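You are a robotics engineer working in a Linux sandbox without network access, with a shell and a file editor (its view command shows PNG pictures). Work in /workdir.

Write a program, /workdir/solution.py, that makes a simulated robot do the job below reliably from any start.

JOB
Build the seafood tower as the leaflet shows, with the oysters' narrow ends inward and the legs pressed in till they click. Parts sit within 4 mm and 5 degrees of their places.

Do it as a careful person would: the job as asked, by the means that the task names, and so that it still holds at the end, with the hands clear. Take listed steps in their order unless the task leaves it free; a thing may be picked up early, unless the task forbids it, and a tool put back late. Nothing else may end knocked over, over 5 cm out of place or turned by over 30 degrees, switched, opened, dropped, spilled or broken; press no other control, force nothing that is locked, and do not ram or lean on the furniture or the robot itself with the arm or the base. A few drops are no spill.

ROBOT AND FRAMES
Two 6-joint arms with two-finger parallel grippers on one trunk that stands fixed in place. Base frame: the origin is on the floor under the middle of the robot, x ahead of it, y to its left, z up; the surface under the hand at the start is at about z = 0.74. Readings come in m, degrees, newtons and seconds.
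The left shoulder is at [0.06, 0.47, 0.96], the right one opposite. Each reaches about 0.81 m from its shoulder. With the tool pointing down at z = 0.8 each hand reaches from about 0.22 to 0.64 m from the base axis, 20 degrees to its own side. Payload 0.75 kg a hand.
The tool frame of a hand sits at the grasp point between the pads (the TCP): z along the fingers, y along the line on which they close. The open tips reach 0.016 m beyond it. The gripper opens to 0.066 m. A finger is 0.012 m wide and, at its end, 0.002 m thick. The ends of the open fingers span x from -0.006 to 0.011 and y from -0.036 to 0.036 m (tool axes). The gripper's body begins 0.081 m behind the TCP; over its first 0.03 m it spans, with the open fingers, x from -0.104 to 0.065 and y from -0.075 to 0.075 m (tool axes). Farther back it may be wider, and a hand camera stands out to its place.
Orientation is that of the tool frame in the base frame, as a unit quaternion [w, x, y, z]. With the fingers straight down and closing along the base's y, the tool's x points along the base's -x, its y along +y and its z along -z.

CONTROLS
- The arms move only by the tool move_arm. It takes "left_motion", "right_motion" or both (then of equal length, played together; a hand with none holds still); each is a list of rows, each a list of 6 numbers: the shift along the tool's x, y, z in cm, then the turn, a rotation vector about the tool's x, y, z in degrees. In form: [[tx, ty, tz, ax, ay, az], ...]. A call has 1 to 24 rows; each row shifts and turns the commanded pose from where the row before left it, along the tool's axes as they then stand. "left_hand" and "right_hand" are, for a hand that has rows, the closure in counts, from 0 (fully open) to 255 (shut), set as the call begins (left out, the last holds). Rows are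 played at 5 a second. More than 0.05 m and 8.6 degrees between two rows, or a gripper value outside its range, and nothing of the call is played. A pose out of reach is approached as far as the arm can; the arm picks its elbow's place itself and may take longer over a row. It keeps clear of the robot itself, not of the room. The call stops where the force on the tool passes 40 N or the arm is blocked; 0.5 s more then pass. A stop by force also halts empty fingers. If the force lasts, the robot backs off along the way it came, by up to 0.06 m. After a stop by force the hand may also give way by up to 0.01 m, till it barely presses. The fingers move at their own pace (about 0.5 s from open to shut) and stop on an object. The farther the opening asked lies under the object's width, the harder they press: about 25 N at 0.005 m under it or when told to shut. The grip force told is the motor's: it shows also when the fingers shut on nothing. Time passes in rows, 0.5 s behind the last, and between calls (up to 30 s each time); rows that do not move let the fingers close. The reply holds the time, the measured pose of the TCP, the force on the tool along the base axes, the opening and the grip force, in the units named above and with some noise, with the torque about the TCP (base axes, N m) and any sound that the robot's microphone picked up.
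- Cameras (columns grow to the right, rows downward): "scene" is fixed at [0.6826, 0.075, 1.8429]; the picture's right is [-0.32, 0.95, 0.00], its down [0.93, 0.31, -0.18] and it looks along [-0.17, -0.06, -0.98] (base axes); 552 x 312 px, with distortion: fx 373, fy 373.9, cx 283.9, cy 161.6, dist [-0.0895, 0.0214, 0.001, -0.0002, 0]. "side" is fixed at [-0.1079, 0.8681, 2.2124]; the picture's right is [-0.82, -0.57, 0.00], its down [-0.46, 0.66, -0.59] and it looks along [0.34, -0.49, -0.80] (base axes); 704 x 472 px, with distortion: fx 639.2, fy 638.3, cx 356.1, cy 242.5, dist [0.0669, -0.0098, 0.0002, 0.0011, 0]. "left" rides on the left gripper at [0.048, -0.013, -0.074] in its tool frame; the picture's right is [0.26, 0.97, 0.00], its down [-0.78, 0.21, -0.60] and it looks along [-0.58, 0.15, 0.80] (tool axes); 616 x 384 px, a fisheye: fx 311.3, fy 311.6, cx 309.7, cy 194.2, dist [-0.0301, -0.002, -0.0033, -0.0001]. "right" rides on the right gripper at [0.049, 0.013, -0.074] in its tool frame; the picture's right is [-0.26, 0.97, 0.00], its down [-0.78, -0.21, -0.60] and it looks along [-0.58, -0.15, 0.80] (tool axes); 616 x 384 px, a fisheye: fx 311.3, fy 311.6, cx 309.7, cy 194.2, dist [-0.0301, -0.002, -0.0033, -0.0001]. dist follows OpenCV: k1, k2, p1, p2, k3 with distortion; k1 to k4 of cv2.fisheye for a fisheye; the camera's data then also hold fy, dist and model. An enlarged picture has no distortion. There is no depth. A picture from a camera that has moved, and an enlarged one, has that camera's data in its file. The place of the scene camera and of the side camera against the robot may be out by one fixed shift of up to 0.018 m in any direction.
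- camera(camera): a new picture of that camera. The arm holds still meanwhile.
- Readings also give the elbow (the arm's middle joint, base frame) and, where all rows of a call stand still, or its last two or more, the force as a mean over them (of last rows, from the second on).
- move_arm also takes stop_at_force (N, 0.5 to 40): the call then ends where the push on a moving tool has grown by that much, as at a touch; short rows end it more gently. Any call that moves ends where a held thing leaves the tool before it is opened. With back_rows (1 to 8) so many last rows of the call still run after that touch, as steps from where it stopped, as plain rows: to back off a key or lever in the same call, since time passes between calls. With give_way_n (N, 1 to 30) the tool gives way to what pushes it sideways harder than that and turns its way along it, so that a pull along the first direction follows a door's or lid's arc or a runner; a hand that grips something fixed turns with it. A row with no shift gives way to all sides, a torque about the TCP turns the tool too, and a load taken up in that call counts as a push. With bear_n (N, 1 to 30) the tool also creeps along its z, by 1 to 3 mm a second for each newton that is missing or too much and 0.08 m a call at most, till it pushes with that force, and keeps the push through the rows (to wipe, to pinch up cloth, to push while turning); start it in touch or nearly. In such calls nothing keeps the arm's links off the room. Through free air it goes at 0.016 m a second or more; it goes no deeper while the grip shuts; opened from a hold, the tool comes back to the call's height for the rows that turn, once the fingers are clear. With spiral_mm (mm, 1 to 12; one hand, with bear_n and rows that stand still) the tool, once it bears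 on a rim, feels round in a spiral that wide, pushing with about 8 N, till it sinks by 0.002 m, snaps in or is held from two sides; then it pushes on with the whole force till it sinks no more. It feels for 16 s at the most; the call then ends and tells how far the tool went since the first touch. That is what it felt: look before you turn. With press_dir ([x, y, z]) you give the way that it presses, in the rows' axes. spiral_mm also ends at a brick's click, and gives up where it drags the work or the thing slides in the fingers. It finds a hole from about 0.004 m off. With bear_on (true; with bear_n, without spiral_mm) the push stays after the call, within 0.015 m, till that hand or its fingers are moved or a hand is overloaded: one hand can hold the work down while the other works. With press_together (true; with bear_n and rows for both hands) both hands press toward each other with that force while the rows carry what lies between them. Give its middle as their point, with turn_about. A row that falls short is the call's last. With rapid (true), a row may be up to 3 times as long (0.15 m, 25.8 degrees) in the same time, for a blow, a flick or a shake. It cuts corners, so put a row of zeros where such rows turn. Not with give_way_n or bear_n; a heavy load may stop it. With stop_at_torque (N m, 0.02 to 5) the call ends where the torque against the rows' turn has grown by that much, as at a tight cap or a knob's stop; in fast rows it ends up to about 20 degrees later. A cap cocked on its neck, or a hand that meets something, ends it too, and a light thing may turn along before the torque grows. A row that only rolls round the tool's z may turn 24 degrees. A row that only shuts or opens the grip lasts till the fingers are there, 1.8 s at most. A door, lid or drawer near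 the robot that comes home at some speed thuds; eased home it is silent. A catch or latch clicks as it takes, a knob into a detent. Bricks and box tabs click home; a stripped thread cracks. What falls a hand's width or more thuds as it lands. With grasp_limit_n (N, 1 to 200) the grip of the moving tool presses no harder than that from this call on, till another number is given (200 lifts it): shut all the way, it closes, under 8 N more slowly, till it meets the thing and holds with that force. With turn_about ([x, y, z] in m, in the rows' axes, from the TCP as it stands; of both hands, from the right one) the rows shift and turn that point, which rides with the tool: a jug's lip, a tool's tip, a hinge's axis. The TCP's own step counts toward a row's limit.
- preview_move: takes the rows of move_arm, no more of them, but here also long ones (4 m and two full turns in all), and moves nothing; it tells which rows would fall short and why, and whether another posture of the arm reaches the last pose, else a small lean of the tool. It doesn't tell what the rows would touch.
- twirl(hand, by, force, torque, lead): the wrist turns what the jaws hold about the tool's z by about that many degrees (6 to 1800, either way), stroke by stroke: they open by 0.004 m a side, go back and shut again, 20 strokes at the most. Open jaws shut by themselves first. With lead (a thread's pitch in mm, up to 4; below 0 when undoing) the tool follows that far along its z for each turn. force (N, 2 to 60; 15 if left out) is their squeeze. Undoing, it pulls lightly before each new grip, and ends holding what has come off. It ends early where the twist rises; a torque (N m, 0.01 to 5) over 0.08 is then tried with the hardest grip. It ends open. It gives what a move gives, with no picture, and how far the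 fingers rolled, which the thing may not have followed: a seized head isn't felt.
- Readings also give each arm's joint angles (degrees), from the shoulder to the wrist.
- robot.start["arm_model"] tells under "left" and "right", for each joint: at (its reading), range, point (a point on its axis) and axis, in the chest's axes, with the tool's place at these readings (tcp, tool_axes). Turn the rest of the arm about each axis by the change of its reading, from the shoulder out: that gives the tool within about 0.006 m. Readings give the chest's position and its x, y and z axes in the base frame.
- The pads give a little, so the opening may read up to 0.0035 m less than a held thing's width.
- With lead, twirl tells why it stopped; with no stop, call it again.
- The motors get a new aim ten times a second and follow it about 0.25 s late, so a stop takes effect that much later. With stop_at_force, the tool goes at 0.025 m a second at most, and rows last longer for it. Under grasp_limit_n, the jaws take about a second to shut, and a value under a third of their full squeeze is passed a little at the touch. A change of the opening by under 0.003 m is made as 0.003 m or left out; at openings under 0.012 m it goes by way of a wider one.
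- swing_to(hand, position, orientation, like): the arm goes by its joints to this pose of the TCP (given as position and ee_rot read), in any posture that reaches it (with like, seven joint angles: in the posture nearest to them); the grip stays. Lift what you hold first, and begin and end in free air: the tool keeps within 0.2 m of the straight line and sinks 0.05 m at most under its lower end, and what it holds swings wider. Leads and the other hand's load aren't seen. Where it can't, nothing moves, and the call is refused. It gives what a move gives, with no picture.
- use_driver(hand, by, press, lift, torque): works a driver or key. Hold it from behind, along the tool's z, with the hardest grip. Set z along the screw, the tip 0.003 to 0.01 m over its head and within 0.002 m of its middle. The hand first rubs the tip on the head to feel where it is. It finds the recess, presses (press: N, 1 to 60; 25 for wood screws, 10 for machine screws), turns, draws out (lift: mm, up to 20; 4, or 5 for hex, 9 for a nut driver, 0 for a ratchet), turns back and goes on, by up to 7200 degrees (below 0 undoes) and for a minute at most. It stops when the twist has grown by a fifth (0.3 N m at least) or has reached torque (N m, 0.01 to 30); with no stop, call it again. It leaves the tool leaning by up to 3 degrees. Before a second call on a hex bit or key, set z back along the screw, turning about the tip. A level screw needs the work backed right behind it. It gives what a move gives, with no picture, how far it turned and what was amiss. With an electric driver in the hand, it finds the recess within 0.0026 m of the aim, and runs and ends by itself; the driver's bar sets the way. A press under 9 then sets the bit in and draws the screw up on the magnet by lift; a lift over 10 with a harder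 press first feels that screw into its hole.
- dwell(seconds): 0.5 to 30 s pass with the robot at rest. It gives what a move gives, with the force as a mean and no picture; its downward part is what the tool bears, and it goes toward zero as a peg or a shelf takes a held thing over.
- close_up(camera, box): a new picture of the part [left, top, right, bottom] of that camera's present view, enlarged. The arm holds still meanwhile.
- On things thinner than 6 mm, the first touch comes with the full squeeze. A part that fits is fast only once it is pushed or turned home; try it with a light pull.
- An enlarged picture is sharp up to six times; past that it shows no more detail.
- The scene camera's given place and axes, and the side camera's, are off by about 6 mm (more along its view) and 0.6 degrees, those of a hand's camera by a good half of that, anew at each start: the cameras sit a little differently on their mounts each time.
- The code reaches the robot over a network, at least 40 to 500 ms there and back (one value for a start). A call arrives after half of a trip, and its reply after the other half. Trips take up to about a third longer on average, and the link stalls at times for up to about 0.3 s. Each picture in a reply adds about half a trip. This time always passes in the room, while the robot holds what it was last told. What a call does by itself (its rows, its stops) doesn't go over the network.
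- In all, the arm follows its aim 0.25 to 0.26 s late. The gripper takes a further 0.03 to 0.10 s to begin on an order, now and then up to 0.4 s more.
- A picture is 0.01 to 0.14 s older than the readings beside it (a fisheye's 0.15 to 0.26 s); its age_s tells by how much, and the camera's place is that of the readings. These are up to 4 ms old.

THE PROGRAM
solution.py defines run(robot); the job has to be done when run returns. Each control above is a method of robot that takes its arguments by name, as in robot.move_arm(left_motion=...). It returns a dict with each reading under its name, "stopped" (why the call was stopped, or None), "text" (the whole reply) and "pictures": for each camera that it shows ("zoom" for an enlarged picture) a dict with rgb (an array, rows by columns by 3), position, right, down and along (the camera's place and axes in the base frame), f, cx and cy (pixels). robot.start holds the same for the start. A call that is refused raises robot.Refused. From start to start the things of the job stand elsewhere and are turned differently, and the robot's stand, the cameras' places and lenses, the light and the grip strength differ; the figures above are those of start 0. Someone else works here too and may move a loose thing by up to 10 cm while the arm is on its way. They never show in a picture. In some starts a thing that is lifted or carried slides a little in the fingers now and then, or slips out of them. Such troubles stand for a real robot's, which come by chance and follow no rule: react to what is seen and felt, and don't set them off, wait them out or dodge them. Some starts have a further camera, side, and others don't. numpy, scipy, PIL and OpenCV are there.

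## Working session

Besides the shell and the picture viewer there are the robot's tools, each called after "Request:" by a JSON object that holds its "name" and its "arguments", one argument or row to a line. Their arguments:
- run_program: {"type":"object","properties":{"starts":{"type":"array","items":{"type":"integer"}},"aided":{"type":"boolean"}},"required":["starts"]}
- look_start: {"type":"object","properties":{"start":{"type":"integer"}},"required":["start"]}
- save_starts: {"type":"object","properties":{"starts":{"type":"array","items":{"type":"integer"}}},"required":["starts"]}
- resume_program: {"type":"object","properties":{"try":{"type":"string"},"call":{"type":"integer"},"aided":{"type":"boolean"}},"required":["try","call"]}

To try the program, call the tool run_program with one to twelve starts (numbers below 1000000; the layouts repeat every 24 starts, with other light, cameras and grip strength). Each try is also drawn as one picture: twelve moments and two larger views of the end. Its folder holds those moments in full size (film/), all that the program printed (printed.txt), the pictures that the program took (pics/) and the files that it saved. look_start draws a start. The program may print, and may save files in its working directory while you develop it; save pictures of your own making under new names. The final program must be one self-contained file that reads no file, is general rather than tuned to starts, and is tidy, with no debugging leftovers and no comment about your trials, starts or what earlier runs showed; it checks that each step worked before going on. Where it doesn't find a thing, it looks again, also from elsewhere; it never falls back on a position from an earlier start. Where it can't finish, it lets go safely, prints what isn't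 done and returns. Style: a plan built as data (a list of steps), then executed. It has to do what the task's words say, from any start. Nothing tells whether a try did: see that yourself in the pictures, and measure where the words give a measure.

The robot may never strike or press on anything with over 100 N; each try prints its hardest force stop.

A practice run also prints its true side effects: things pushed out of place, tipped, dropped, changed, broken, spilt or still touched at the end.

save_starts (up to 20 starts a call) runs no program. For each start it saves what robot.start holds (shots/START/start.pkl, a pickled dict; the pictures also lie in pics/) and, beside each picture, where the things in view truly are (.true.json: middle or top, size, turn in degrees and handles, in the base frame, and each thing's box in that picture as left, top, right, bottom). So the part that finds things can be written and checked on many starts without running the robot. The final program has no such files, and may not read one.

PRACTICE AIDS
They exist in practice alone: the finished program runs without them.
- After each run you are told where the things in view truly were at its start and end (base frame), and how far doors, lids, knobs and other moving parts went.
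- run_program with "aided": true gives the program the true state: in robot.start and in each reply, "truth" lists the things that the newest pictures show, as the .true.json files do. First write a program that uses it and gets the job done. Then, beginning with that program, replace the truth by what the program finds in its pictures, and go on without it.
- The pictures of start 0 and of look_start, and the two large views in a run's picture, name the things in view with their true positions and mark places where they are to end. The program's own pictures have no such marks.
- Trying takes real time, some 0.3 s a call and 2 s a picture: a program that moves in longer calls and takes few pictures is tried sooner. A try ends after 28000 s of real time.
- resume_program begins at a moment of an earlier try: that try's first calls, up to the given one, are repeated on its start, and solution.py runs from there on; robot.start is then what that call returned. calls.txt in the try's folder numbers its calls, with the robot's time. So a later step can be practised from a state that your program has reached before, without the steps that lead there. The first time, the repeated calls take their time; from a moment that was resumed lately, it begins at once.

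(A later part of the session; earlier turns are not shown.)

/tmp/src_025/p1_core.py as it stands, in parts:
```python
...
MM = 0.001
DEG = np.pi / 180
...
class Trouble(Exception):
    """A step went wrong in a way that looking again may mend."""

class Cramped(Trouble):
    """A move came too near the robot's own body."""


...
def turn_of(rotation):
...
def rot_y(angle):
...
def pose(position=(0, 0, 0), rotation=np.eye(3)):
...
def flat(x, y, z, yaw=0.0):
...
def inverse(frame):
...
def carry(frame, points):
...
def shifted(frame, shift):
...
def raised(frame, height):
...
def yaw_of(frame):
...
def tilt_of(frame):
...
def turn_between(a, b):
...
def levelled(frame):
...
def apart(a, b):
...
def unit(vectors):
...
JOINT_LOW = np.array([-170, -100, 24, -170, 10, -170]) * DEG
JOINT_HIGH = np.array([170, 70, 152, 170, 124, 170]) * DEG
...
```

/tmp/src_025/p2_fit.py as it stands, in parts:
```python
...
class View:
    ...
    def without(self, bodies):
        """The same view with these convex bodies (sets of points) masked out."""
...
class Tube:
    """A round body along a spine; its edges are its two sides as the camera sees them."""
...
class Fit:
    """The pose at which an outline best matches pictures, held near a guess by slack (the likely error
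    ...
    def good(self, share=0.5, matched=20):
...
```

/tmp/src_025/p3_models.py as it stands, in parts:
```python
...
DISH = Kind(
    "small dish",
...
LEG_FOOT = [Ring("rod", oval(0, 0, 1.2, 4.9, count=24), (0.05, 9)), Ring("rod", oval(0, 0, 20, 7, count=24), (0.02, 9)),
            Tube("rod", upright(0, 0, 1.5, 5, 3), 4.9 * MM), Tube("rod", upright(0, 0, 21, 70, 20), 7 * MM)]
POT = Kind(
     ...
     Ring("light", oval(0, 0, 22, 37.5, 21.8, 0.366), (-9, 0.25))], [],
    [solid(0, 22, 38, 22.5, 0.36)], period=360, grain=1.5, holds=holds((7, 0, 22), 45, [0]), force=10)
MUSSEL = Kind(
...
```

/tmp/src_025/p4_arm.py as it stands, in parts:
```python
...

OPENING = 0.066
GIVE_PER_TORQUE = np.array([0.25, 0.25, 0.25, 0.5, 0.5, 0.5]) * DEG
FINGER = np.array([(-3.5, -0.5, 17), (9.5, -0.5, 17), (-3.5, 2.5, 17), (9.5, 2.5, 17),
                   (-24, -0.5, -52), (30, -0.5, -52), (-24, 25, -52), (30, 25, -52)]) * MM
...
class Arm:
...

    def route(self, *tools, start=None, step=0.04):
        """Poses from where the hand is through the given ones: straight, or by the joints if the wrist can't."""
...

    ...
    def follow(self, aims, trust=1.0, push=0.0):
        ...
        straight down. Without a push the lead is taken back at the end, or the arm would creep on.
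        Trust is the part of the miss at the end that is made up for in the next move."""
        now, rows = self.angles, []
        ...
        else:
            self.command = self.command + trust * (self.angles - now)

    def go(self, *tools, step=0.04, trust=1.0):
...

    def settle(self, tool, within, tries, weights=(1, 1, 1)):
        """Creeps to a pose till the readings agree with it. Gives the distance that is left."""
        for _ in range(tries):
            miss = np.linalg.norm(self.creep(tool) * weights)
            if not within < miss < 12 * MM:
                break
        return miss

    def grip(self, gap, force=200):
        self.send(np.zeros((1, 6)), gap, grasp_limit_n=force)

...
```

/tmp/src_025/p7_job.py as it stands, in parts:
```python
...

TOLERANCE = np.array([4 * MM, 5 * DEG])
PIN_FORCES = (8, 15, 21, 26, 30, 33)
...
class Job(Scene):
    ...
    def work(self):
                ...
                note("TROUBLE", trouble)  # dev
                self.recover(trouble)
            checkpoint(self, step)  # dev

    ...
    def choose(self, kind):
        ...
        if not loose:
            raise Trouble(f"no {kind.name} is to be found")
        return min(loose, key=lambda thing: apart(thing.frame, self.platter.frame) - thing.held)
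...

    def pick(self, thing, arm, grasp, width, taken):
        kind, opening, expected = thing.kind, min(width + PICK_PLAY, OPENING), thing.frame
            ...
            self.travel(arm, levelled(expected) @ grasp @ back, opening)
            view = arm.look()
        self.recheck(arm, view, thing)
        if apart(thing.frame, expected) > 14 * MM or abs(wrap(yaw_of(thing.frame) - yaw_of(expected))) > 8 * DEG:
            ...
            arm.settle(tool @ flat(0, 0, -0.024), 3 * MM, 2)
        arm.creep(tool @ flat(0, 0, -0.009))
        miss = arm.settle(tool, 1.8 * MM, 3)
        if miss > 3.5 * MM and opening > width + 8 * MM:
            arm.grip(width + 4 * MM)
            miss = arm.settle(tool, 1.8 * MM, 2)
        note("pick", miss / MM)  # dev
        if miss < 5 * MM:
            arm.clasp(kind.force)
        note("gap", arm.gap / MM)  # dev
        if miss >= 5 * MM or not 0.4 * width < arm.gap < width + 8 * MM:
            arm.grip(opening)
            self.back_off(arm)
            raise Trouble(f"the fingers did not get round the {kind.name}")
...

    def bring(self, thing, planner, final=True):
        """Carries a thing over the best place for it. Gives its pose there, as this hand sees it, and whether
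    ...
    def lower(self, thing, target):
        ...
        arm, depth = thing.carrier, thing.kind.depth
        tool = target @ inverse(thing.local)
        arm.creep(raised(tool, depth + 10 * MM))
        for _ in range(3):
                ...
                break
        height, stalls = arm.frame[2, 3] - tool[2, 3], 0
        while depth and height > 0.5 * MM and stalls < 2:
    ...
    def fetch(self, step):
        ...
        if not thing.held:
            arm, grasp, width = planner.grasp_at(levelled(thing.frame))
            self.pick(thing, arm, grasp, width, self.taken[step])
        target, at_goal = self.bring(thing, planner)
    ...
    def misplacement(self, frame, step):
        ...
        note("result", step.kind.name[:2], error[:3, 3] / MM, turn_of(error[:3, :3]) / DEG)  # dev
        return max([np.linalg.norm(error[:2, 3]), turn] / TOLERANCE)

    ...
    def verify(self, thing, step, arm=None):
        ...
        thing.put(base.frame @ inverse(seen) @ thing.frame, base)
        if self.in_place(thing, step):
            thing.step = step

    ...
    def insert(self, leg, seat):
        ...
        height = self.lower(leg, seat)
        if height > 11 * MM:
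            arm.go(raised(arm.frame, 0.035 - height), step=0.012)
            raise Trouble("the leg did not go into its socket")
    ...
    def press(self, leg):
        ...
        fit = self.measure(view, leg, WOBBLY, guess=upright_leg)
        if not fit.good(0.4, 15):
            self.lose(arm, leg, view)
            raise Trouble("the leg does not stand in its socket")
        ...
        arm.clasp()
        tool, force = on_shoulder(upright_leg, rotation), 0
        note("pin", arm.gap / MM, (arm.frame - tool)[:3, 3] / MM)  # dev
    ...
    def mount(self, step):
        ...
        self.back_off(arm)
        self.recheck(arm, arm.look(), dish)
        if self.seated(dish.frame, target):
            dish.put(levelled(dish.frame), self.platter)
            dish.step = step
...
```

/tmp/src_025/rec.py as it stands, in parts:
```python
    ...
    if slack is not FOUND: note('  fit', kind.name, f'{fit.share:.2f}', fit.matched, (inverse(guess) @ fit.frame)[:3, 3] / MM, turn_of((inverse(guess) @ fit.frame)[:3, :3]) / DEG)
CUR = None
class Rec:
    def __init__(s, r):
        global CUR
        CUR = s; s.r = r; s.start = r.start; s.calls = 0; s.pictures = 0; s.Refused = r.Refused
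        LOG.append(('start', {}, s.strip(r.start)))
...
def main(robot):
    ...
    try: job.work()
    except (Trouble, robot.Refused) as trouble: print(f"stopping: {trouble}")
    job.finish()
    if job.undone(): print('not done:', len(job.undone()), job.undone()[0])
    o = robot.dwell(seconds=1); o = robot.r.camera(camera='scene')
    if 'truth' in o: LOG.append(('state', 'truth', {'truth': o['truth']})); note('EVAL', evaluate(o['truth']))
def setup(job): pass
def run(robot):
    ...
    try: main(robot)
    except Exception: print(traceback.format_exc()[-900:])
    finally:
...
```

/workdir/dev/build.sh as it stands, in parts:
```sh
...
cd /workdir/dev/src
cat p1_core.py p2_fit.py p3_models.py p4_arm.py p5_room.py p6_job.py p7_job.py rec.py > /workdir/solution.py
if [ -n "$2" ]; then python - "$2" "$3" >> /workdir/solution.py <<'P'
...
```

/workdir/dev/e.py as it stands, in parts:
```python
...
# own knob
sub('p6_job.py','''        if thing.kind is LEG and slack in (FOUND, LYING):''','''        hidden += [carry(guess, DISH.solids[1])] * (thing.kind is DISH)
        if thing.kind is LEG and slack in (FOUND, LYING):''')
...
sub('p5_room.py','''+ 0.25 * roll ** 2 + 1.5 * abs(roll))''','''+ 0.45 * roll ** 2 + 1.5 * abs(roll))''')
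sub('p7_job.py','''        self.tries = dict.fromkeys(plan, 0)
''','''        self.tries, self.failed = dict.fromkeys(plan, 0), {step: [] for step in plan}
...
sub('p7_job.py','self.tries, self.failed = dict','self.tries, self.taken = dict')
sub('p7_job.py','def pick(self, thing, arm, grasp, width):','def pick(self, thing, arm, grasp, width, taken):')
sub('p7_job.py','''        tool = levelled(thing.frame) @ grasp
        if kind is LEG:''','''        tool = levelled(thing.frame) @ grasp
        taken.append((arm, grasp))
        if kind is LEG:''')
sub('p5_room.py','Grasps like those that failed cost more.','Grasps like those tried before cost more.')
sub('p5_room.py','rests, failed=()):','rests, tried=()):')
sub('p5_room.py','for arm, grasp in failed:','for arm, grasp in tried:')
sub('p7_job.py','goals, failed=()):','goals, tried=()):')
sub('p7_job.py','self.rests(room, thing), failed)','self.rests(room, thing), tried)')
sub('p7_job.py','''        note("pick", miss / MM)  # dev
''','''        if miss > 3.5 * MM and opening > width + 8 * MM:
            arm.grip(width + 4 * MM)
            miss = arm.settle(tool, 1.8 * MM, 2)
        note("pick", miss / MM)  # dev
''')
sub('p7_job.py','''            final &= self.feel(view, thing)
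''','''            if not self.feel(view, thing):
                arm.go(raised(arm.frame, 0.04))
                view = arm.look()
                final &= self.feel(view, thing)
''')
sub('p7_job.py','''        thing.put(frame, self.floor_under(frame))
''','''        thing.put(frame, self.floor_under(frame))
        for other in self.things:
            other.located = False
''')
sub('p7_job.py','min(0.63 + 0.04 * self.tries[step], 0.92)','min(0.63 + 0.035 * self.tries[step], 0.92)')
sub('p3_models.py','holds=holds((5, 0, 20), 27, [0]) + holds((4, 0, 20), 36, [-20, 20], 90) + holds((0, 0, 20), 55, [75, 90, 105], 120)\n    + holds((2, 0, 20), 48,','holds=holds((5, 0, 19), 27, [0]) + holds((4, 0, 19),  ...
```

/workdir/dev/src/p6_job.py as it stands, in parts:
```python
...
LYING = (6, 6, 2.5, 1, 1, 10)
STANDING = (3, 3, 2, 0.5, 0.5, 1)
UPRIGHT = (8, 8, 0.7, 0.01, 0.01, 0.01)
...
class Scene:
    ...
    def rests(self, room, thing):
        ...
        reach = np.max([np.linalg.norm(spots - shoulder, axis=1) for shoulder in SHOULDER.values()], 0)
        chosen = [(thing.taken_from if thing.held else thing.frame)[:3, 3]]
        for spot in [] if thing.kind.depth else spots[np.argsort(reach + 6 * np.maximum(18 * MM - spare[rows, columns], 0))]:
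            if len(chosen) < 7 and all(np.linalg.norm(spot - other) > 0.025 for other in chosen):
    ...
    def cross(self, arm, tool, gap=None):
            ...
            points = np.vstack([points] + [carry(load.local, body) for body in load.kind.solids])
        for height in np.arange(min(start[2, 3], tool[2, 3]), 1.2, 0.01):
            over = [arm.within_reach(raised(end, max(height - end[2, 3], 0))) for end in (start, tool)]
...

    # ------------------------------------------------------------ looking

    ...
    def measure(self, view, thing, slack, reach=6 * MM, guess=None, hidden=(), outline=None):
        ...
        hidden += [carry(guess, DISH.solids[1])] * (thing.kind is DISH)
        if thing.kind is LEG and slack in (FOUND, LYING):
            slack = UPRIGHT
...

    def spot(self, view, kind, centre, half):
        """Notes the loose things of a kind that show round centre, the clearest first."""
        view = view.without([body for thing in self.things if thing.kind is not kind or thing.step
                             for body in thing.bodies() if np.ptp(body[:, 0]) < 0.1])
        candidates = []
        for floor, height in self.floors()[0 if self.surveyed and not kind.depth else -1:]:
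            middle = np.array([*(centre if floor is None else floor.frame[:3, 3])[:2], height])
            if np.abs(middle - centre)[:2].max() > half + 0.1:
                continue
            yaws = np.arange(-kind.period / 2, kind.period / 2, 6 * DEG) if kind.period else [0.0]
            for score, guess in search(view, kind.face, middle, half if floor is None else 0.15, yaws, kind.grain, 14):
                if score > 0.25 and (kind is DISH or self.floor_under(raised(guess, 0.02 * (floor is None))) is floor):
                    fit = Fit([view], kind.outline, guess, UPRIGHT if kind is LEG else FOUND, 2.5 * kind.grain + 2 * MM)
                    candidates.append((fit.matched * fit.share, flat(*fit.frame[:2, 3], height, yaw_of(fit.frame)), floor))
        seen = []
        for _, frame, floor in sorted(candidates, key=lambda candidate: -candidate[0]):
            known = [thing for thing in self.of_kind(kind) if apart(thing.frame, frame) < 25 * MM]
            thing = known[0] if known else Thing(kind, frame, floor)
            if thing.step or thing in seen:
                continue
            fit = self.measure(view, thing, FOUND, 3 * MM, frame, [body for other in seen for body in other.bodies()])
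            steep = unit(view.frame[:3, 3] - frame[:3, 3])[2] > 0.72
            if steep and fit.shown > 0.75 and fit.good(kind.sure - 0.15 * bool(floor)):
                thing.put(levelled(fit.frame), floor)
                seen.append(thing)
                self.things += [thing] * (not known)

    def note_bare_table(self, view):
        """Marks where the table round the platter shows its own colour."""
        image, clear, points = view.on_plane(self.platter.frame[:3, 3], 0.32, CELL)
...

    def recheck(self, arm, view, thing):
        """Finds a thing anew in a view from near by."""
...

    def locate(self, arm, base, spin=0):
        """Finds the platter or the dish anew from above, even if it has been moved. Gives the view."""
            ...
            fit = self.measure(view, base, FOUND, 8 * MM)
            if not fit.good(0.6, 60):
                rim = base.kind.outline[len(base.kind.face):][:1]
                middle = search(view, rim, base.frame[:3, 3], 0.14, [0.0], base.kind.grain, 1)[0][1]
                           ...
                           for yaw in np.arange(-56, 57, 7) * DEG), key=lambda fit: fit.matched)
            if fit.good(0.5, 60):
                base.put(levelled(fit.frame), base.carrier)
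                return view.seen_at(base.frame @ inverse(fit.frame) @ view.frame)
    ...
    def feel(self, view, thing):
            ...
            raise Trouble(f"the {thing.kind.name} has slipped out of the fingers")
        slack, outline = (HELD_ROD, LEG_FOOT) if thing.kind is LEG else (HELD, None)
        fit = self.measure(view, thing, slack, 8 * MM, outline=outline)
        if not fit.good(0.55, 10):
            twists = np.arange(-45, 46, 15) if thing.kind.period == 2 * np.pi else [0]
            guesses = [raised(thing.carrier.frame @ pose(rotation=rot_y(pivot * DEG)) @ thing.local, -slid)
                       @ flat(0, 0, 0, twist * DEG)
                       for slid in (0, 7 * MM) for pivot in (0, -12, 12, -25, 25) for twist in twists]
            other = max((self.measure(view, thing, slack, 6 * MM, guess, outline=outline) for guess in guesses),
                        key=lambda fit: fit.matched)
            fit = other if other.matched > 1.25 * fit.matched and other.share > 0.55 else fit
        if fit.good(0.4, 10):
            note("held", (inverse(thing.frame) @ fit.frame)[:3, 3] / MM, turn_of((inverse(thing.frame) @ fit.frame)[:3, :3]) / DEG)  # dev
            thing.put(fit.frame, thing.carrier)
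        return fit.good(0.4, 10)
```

View /workdir/viz/a.png

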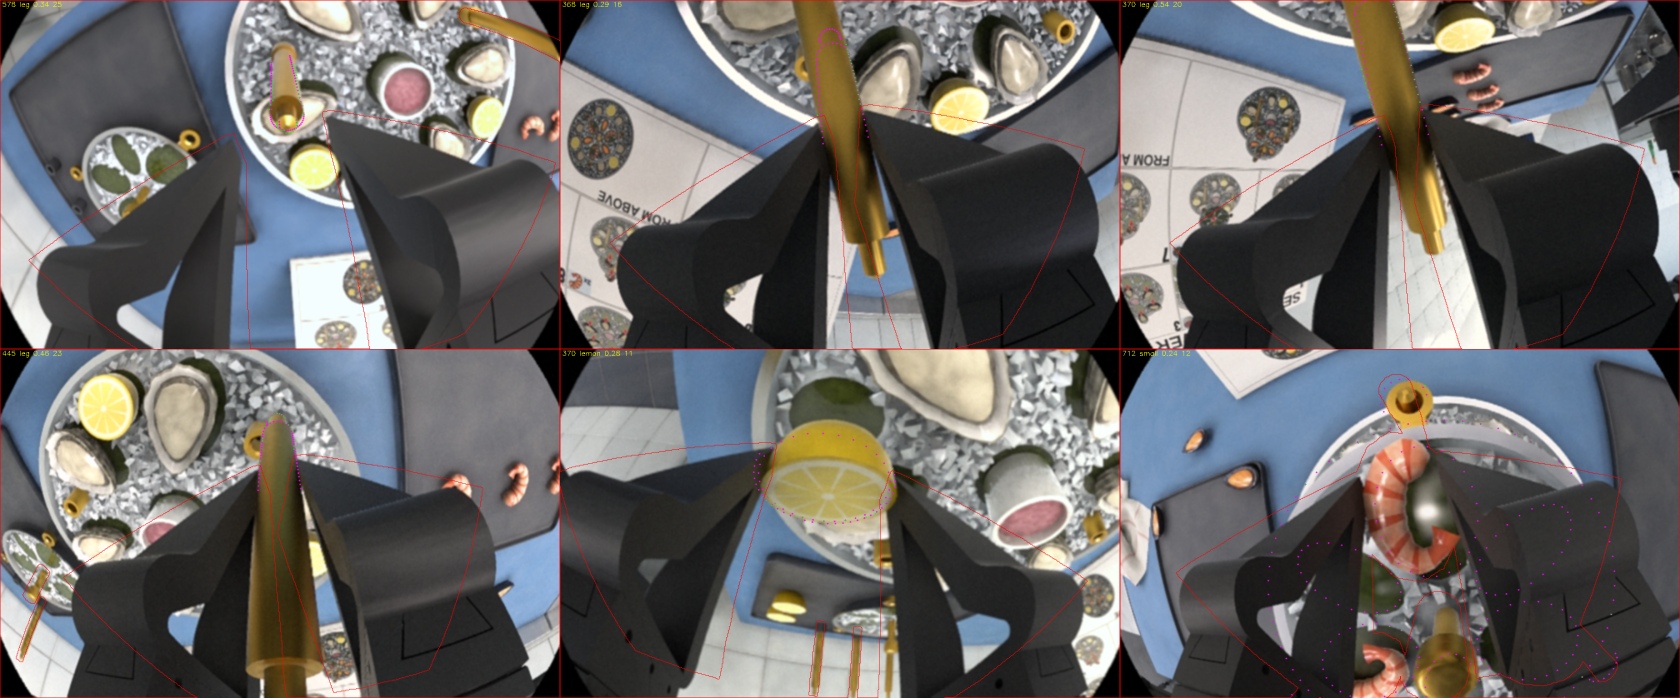

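```bash
cd /workdir/dev; python - <<'E'
from ed import *
# ---- core
sub('p1_core.py','''class Cramped(Trouble):''','''class Missing(Trouble):
    """A part was looked for all over the table in vain."""


class Cramped(Trouble):''')
# ---- models
sub('p3_models.py','holds((7, 0, 22), 45, [0])','holds((7, 0, 25), 45, [0])')
sub('p3_models.py','Tube("rod", upright(0, 0, 21, 70, 20), 7 * MM)]','Tube("rod", upright(0, 0, 21, 70, 20), 7 * MM)]')
# ---- arm
sub('p4_arm.py','''OPENING = 0.066
''','''OPENING = 0.066
TOUCH = 5
''')
sub('p4_arm.py','''    def route(self''','''    def within_limits(self, tool):
        """The pose, also tipped as far as the joints need."""
        return self.tool_at(np.clip(self.joints(self.within_reach(tool)), JOINT_LOW + DEG, JOINT_HIGH - DEG))

    def route(self''')
sub('p4_arm.py','''        Trust is the part of the miss at the end that is made up for in the next move."""''','''        Trust is the part of the miss at the end that is made up for in the next move, unless it bears on something."""''')
sub('p4_arm.py','''        else:
            self.command = self.command + trust * (self.angles - now)''','''        elif self.force[2] < TOUCH:
            self.command = self.command + trust * (self.angles - now)''')
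between('p4_arm.py','    def settle(self','    def grip(self','''    def settle(self, tool, within, tries, weights=(1, 1, 1)):
        """Creeps to a pose till the readings agree with it or the hand bears on something."""
        for _ in range(tries):
            miss = np.linalg.norm(self.creep(tool) * weights)
            if not within < miss < 12 * MM or self.force[2] > TOUCH:
                break
        return miss  # dev

''')
# ---- scene
sub('p6_job.py','''STANDING = (3''','''TIPPED = (6, 6, 3, 8, 8, 10)
STANDING = (3''')
sub('p6_job.py','''        chosen = [(thing.taken_from if thing.held else thing.frame)[:3, 3]]
''','''        own = thing.taken_from if thing.held else thing.frame
        chosen = [own[:3, 3]] * bool(thing.kind.depth or not len(spots) or self.floor_under(own) is None)
''')
between('p6_job.py','''        for height in np.arange(min(start''','''    # ------------------------------------------------------------ looking''','''        for clearance in (25 * MM, 8 * MM):
            for height in np.arange(min(start[2, 3], tool[2, 3]), 1.2, 0.01):
                over = [arm.within_limits(raised(end, max(height - end[2, 3], 0))) for end in (start, tool)]
                across = np.array([over[0]] + arm.route(*over, start=over[0], step=0.015))
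                if arm.reaches(across[1:]).all() and room.clearances(across, points)[3].min() > clearance:
                    corners = [over[0]] * bool(height > start[2, 3]) + [over[1]] * bool(height > tool[2, 3])
                    arm.go(*corners, tool)
                    if gap and abs(gap - arm.gap) > 2 * MM:
                        arm.grip(gap)
                    return
        raise Trouble(f"no free way for the {arm.hand} hand")

''')
sub('p6_job.py','slack in (FOUND, LYING):','slack in (FOUND, LYING, TIPPED):')
between('p6_job.py','    def spot(self','    def note_bare_table','''    def spot(self, view, kind, centre, half):
        """Notes the loose things of a kind that show round centre, the clearest first."""
        others = [body for thing in self.things if thing.kind is not kind or thing.step
                  for body in thing.bodies() if np.ptp(body[:, 0]) < 0.1]
        candidates = []
        for floor, height in self.floors()[0 if self.surveyed and not kind.depth else -1:]:
            middle = np.array([*(centre if floor is None else floor.frame[:3, 3])[:2], height])
            if np.abs(middle - centre)[:2].max() > half + 0.1:
                continue
            free = view.without([body for body in others if body[:, 2].max() > height])
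            yaws = np.arange(-kind.period / 2, kind.period / 2, 6 * DEG) if kind.period else [0.0]
            for score, guess in search(free, kind.face, middle, half if floor is None else 0.15, yaws, kind.grain, 14):
                if score > 0.25 and (kind is DISH or self.floor_under(raised(guess, 0.02 * (floor is None))) is floor):
                    fit = Fit([free], kind.outline, guess, UPRIGHT if kind is LEG else FOUND, 2.5 * kind.grain + 2 * MM)
                    candidates.append((fit.matched * fit.share, flat(*fit.frame[:2, 3], height, yaw_of(fit.frame)), floor, free))
        seen = []
        for _, frame, floor, free in sorted(candidates, key=lambda candidate: -candidate[0]):
            known = [thing for thing in self.of_kind(kind) if apart(thing.frame, frame) < 25 * MM]
            thing = known[0] if known else Thing(kind, frame, floor)
            if thing.step or thing in seen:
                continue
            fit = self.measure(free, thing, FOUND, 3 * MM, frame, [body for other in seen for body in other.bodies()])
            steep = unit(view.frame[:3, 3] - frame[:3, 3])[2] > 0.72
            if steep and fit.shown > (0.55 if floor else 0.75) and fit.good(kind.sure - 0.15 * bool(floor)):
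                thing.put(levelled(fit.frame), floor)
                seen.append(thing)
                self.things += [thing] * (not known)

''')
between('p6_job.py','    def recheck(self','    def locate(self','''    def recheck(self, arm, thing, view=None):
        """Finds a thing anew from near by: in the given view if enough of it shows there, else from above.
        Gives the view. A slight tilt is taken for an error of sight."""
        reach = 12 * MM if thing.kind is LEG else 8 * MM
        fit = view and self.measure(view, thing, LYING, reach)
        if not view or (fit.shown < 0.6 and not (fit.shown > 0.4 and fit.good(0.8))):
            top = carry(thing.frame, thing.kind.face[0].points.mean(0))
            view = self.look_at(arm, top, 0.14 if thing.kind is LEG else 0.16, unhidden=thing.kind is not LEG)
            fit = self.measure(view, thing, LYING, reach)
        if not fit.good(0.55, 12):
            self.lose(arm, thing, view)
            raise Trouble(f"the {thing.kind.name} was not where it had been")
        tipped = self.measure(view, thing, TIPPED, 3 * MM, fit.frame)
        thing.put(tipped.frame if tilt_of(tipped.frame) > 4.5 * DEG else levelled(fit.frame), thing.carrier)
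        return view

    def lose(self, arm, thing, view=None):
        """Forgets a thing and looks for it: round the place where it was, then everywhere."""
        floor = self.floor_under(thing.frame)
        point = np.array([*thing.frame[:2, 3], floor.frame[2, 3] if floor else TABLE])
        self.things.remove(thing)
        if view:
            self.spot(view, thing.kind, point, 0.15)
        for spin in (0, 75, -75):
            if thing.kind in self.lacking():
                self.spot(self.look_at(arm, point, 0.27, spin, unhidden=True), thing.kind, point, 0.2)
        self.survey([thing.kind])

''')
sub('p6_job.py','''            if not fit.good(0.6, 60):
                rim''','''            least = 60 if base is self.platter else 25
            if not fit.good(0.6, least):
                rim''')
sub('p6_job.py','if fit.good(0.5, 60):\n                base.put','if fit.good(0.5, least):\n                base.put')
between('p6_job.py','''        slack, outline = (HELD_ROD''',None,'''        slack, outline = (HELD_ROD, LEG_FOOT) if thing.kind is LEG else (HELD, None)
        fit = self.measure(view, thing, slack, 8 * MM, outline=outline)
        if fit.open < 18:
            return False
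        if not fit.good(0.55, 10):
            twists = np.arange(-45, 46, 15) if thing.kind.period == 2 * np.pi else [0]
            pivots = np.arange(-60, 61, 8) if thing.kind is LEG else (0, -12, 12, -25, 25)
            guesses = [raised(thing.carrier.frame @ pose(rotation=rot_y(pivot * DEG)) @ thing.local, -slid)
                       @ flat(0, 0, 0, twist * DEG) for slid in (0, 7 * MM) for pivot in pivots for twist in twists]
            other = max((self.measure(view, thing, slack, 6 * MM, guess, outline=outline) for guess in guesses),
                        key=lambda fit: fit.matched)
            fit = other if other.matched > 1.25 * fit.matched and other.good(0.55, 18) else fit
        if fit.good(0.4, 10):
            note("held", (inverse(thing.frame) @ fit.frame)[:3, 3] / MM, turn_of((inverse(thing.frame) @ fit.frame)[:3, :3]) / DEG)  # dev
            thing.put(fit.frame, thing.carrier)
        return fit.good(0.4, 10)
''')
# ---- job
sub('p7_job.py','TOLERANCE = np.array([4 * MM, 5 * DEG])','# What is allowed of a shift, a turn and a tilt.\nTOLERANCE = np.array([4 * MM, 5 * DEG, 6.5 * DEG])')
sub('p7_job.py','''                self.recover(trouble)''','''                self.tries[step] += 7 * isinstance(trouble, Missing)
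                self.recover(trouble)''')
sub('p7_job.py','raise Trouble(f"no {kind.name} is to be found")','raise Missing(f"no {kind.name} is to be found")')
between('p7_job.py','    def pick(self','    def bring(self','''    def pick(self, thing, arm, grasp, width):
        kind, opening, expected = thing.kind, min(width + PICK_PLAY, OPENING), thing.frame
        back, view = flat(0, 0, -0.055), None
        if kind is not LEG:
            self.travel(arm, expected @ grasp @ back, opening)
            view = arm.look()
        looked_again = self.recheck(arm, thing, view) is not view
        if apart(thing.frame, expected) > 14 * MM or turn_between(thing.frame, expected) > 8 * DEG:
            raise Trouble(f"the {kind.name} has moved")
        tool = thing.frame @ grasp
        if kind is LEG:
            self.travel(arm, raised(tool, 0.095), opening)
            arm.go(raised(tool, 0.02))
        else:
            if looked_again:
                self.travel(arm, tool @ back)
            arm.settle(tool @ flat(0, 0, -0.024), 3 * MM, 2)
        if self.reach_round(arm, tool, width):
            arm.clasp(kind.force)
        note("gap", arm.gap / MM)  # dev
        if not 0.4 * width < arm.gap < width + 3 * MM + 4 * MM * (kind is not POT):
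            arm.grip(opening)
            self.back_off(arm)
            raise Trouble(f"the fingers did not get round the {kind.name}")
        thing.taken_from, thing.gripped = levelled(thing.frame), arm.gap
        thing.put(thing.frame, arm)
        arm.go(raised(arm.frame, 0.028), step=0.012)
        self.feel(arm.look(), thing)

    def reach_round(self, arm, tool, width):
        """Takes the open fingers down to a grasp, or as far as a rim or the ice lets them, if need be less wide open.
        Tells whether that is far enough."""
        arm.creep(tool @ flat(0, 0, -0.009))
        while True:
            arm.settle(tool, 1.8 * MM, 3)
            height = arm.frame[2, 3] - tool[2, 3]
            note("pick", np.linalg.norm((arm.frame - tool)[:3, 3]) / MM, (arm.frame - tool)[:3, 3] / MM, arm.force[2])  # dev
            if arm.force[2] > TOUCH:
                arm.go(raised(tool, height + 1 * MM), trust=0)
            if height < 4 * MM or arm.gap < width + 9 * MM:
                return height < 8 * MM and apart(arm.frame, tool) < 5 * MM
            arm.grip(width + 5 * MM)

''')
sub('p7_job.py','''        if self.reach_round(arm, tool, width):
            arm.clasp(kind.force)
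        note("gap", arm.gap / MM)  # dev
        if not 0.4 * width < arm.gap < width + 3 * MM + 4 * MM * (kind is not POT):''','''        round_it = self.reach_round(arm, tool, width)
        if round_it:
            arm.clasp(kind.force)
        note("gap", arm.gap / MM)  # dev
        if not (round_it and 0.4 * width < arm.gap < width + 8 * MM):''')
between('p7_job.py','''        arm.creep(tool @ flat(0, 0, -0.009))
        while True''','    def bring(self','''        arm.creep(tool @ flat(0, 0, -0.009))
        for narrowed in (False, True):
            arm.settle(tool, 1.8 * MM, 3)
            height = arm.frame[2, 3] - tool[2, 3]
            note("pick", np.linalg.norm((arm.frame - tool)[:3, 3]) / MM, (arm.frame - tool)[:3, 3] / MM, arm.force[2])  # dev
            if arm.force[2] > TOUCH:
                arm.go(raised(tool, height + 1 * MM), trust=0)
            if height < 4 * MM or narrowed or arm.gap < width + 9 * MM:
                return height < 8 * MM and apart(arm.frame, tool) < 5 * MM
            arm.grip(width + 5 * MM)

''')
between('p7_job.py','''        tool = target @ inverse(thing.local)
        arm.creep(raised(tool, depth + 10''','''        height, stalls =''','''        tool = aim = target @ inverse(thing.local)
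        arm.creep(raised(tool, depth + 11 * MM))
        for _ in range(3):
            miss = arm.settle(raised(aim, depth + (4 * MM if depth else 6 * MM)), 1.5 * MM, 3, (1, 1, 0.3))
            arm.go(raised(aim, depth - (3 * MM if depth else 1 * MM)), trust=0)
            note("place", miss / MM, (arm.frame - tool)[:3, 3] / MM, arm.force[2])  # dev
            miss = (arm.frame - tool)[:3, 3]
            caught = thing.kind is POT and miss[2] > 1.2 * MM
            if depth or (np.hypot(*miss[:2]) < 2 * MM and not caught):
                break
            aim = shifted(aim, -0.5 * np.clip(miss, -3 * MM, 3 * MM) * [1, 1, 0])
''')
sub('p7_job.py','''            arm, grasp, width = planner.grasp_at(levelled(thing.frame))
            self.pick(thing, arm, grasp, width, self.taken[step])''','''            arm, grasp, width = planner.grasp_at(thing.frame)
            self.taken[step].append((arm, grasp))
            self.pick(thing, arm, grasp, width)''')
sub('p7_job.py','return max([np.linalg.norm(error[:2, 3]), turn] / TOLERANCE)','return max([np.linalg.norm(error[:2, 3]), turn, tilt_of(error)] / TOLERANCE)')
between('p7_job.py','''        if arm:
            view = arm.look()''','''        if self.in_place(thing, step):
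            thing.step = step''','''        view = self.recheck(arm or self.nearest_arm(thing.frame), thing, arm and arm.look())
        thing.put(base.frame @ inverse(self.sight(view, base)) @ thing.frame, base)
''')
sub('p7_job.py','''        if height > 11 * MM:
            arm.go(raised(arm.frame, 0.035 - height), step=0.012)''','''        if not -3 * MM < height < 11 * MM or apart(leg.frame, seat) > 7 * MM:
            arm.go(raised(arm.frame, 0.035 - height), step=0.012)''')
between('p7_job.py','''        if not fit.good(0.4, 15):
            self.lose(arm, leg, view)''','''        tool, force =''','''        top = on_shoulder(fit.frame if fit.good(0.3, 15) else upright_leg, rotation)
        arm.creep(raised(top, 10 * MM))
        arm.settle(raised(top, 3 * MM), 1.5 * MM, 3)
        arm.clasp()
        if arm.gap < 4 * MM and not fit.good(0.3, 15):
            self.lose(arm, leg)
            raise Trouble("the leg does not stand in its socket")
''')
sub('p7_job.py','''        self.recheck(arm, arm.look(), dish)
        if self.seated(dish.frame, target):
            dish.put(levelled(dish.frame), self.platter)''','''        view = self.recheck(arm, dish, arm.look())
        if self.seated(self.measure(view, dish, LYING).frame, target):
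            dish.put(levelled(dish.frame), self.platter)''')
E
grep -n "lose(\|recheck(" src/p*.py; grep -h "down" ../runs/025*/notes.txt | awk '{print}' | python -c "
import sys,re,numpy as np
v=np.array([[float(x) for x in re.findall(r'-?\d+\.?\d*',l)[1:]] for l in sys.stdin]); print(len(v), np.percentile(np.hypot(v[:,0],v[:,1])[v[:,2]<6],[50,90,99,100]), np.sort(v[:,2])[:8])"
```

```text
src/p6_job.py:274:    def recheck(self, arm, thing, view=None):
src/p6_job.py:284:            self.lose(arm, thing, view)
src/p6_job.py:290:    def lose(self, arm, thing, view=None):
src/p7_job.py:52:                    self.lose(arm, thing)
src/p7_job.py:86:        looked_again = self.recheck(arm, thing, view) is not view
src/p7_job.py:221:        view = self.recheck(arm or self.nearest_arm(thing.frame), thing, arm and arm.look())
src/p7_job.py:292:            self.lose(arm, leg)
src/p7_job.py:323:        view = self.recheck(arm, dish, arm.look())Traceback (most recent call last):
  File "<string>", line 3, in <module>
    v=np.array([[float(x) for x in re.findall(r'-?\d+\.?\d*',l)[1:]] for l in sys.stdin]); print(len(v), np.percentile(np.hypot(v[:,0],v[:,1])[v[:,2]<6],[50,90,99,100]), np.sort(v[:,2])[:8])
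ValueError: setting an array element with a sequence. The requested array has an inhomogeneous shape after 1 dimensions. The detected shape was (217,) + inhomogeneous part.
```

```bash
cd /workdir/dev; grep -h " down " ../runs/025*/notes.txt | python -c "
import sys,re,numpy as np
v=np.array([[float(x) for x in re.findall(r'-?\d+\.?\d*',l)[1:4]] for l in sys.stdin]); print(len(v), np.percentile(np.hypot(v[:,0],v[:,1])[v[:,2]<6],[50,90,99,100]), np.sort(v[:,2])[:8])"
python - <<'E'
from ed import *
sub('rec.py','CUR = None\n','''CUR = None
import builtins
if __name__ != 'mk':
    def print(*a): pass
''')
sub('rec.py','''print(f"stopping: {trouble}")''','''builtins.print(f"stopping: {trouble}")''')
sub('rec.py',"print('not done:'","builtins.print('not done:'")
sub('rec.py',"print(traceback.format_exc()[-900:])","builtins.print(traceback.format_exc()[-900:])")
sub('rec.py',"note('EVAL', evaluate(o['truth']))","note('EVAL', evaluate(o['truth'])); builtins.print(sum('TROUBLE' in n for n in NOTES), 'troubles', NOTES[-1])")
E
grep -n "^def print\|    def print" src/rec.py; OMP_NUM_THREADS=1 python -c "
from mk import *
print('ok')"; OMP_NUM_THREADS=1 python t_plan2.py 025_start64 025_start52; ./build.sh x_all
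```

```text
18:    def print(*a): pass
ok
64 26 0  |sa r5 |oy l0 r0 , l0 r0 , l0 r20 , l0 r0 , l0 , l0 |le r25 , r0 , r10 |le r15 , r5 , r0 |sm r0 |pr l0 r10 , l0 r5 , l10 |mu l38 , l20/5 , l10/10 7
52 28 0  |sa r0 |oy l0 r15 , l0 r10 , l0 r25 , l0 r15 , l0 , l0 |le r30 , r0 , r0 |le r20 , r10 , r0 |sm r5 |pr l0 r0 , l10 , l0 r10 |mu l32 , l0 r0 , *l30 r20 6
Traceback (most recent call last):
  File "<string>", line 3, in <module>
    v=np.array([[float(x) for x in re.findall(r'-?\d+\.?\d*',l)[1:4]] for l in sys.stdin]); print(len(v), np.percentile(np.hypot(v[:,0],v[:,1])[v[:,2]<6],[50,90,99,100]), np.sort(v[:,2])[:8])
ValueError: setting an array element with a sequence. The requested array has an inhomogeneous shape after 1 dimensions. The detected shape was (217,) + inhomogeneous part.
```

```bash
cd /workdir/dev; grep -h "^[0-9]* down " ../runs/025*/notes.txt | python -c "
import sys,re,numpy as np
v=np.array([[float(x) for x in re.findall(r'-?\d+\.?\d*',l)[1:4]] for l in sys.stdin]); print(len(v), np.percentile(np.hypot(v[:,0],v[:,1])[v[:,2]<6],[50,90,99,100]), np.sort(v[:,2])[:8])"
```

```text
216 [ 0.78771822  1.82444506  2.6053797  10.84096398] [-6.13 -0.26  0.15  0.16  0.39  0.41  0.42  0.45]
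```

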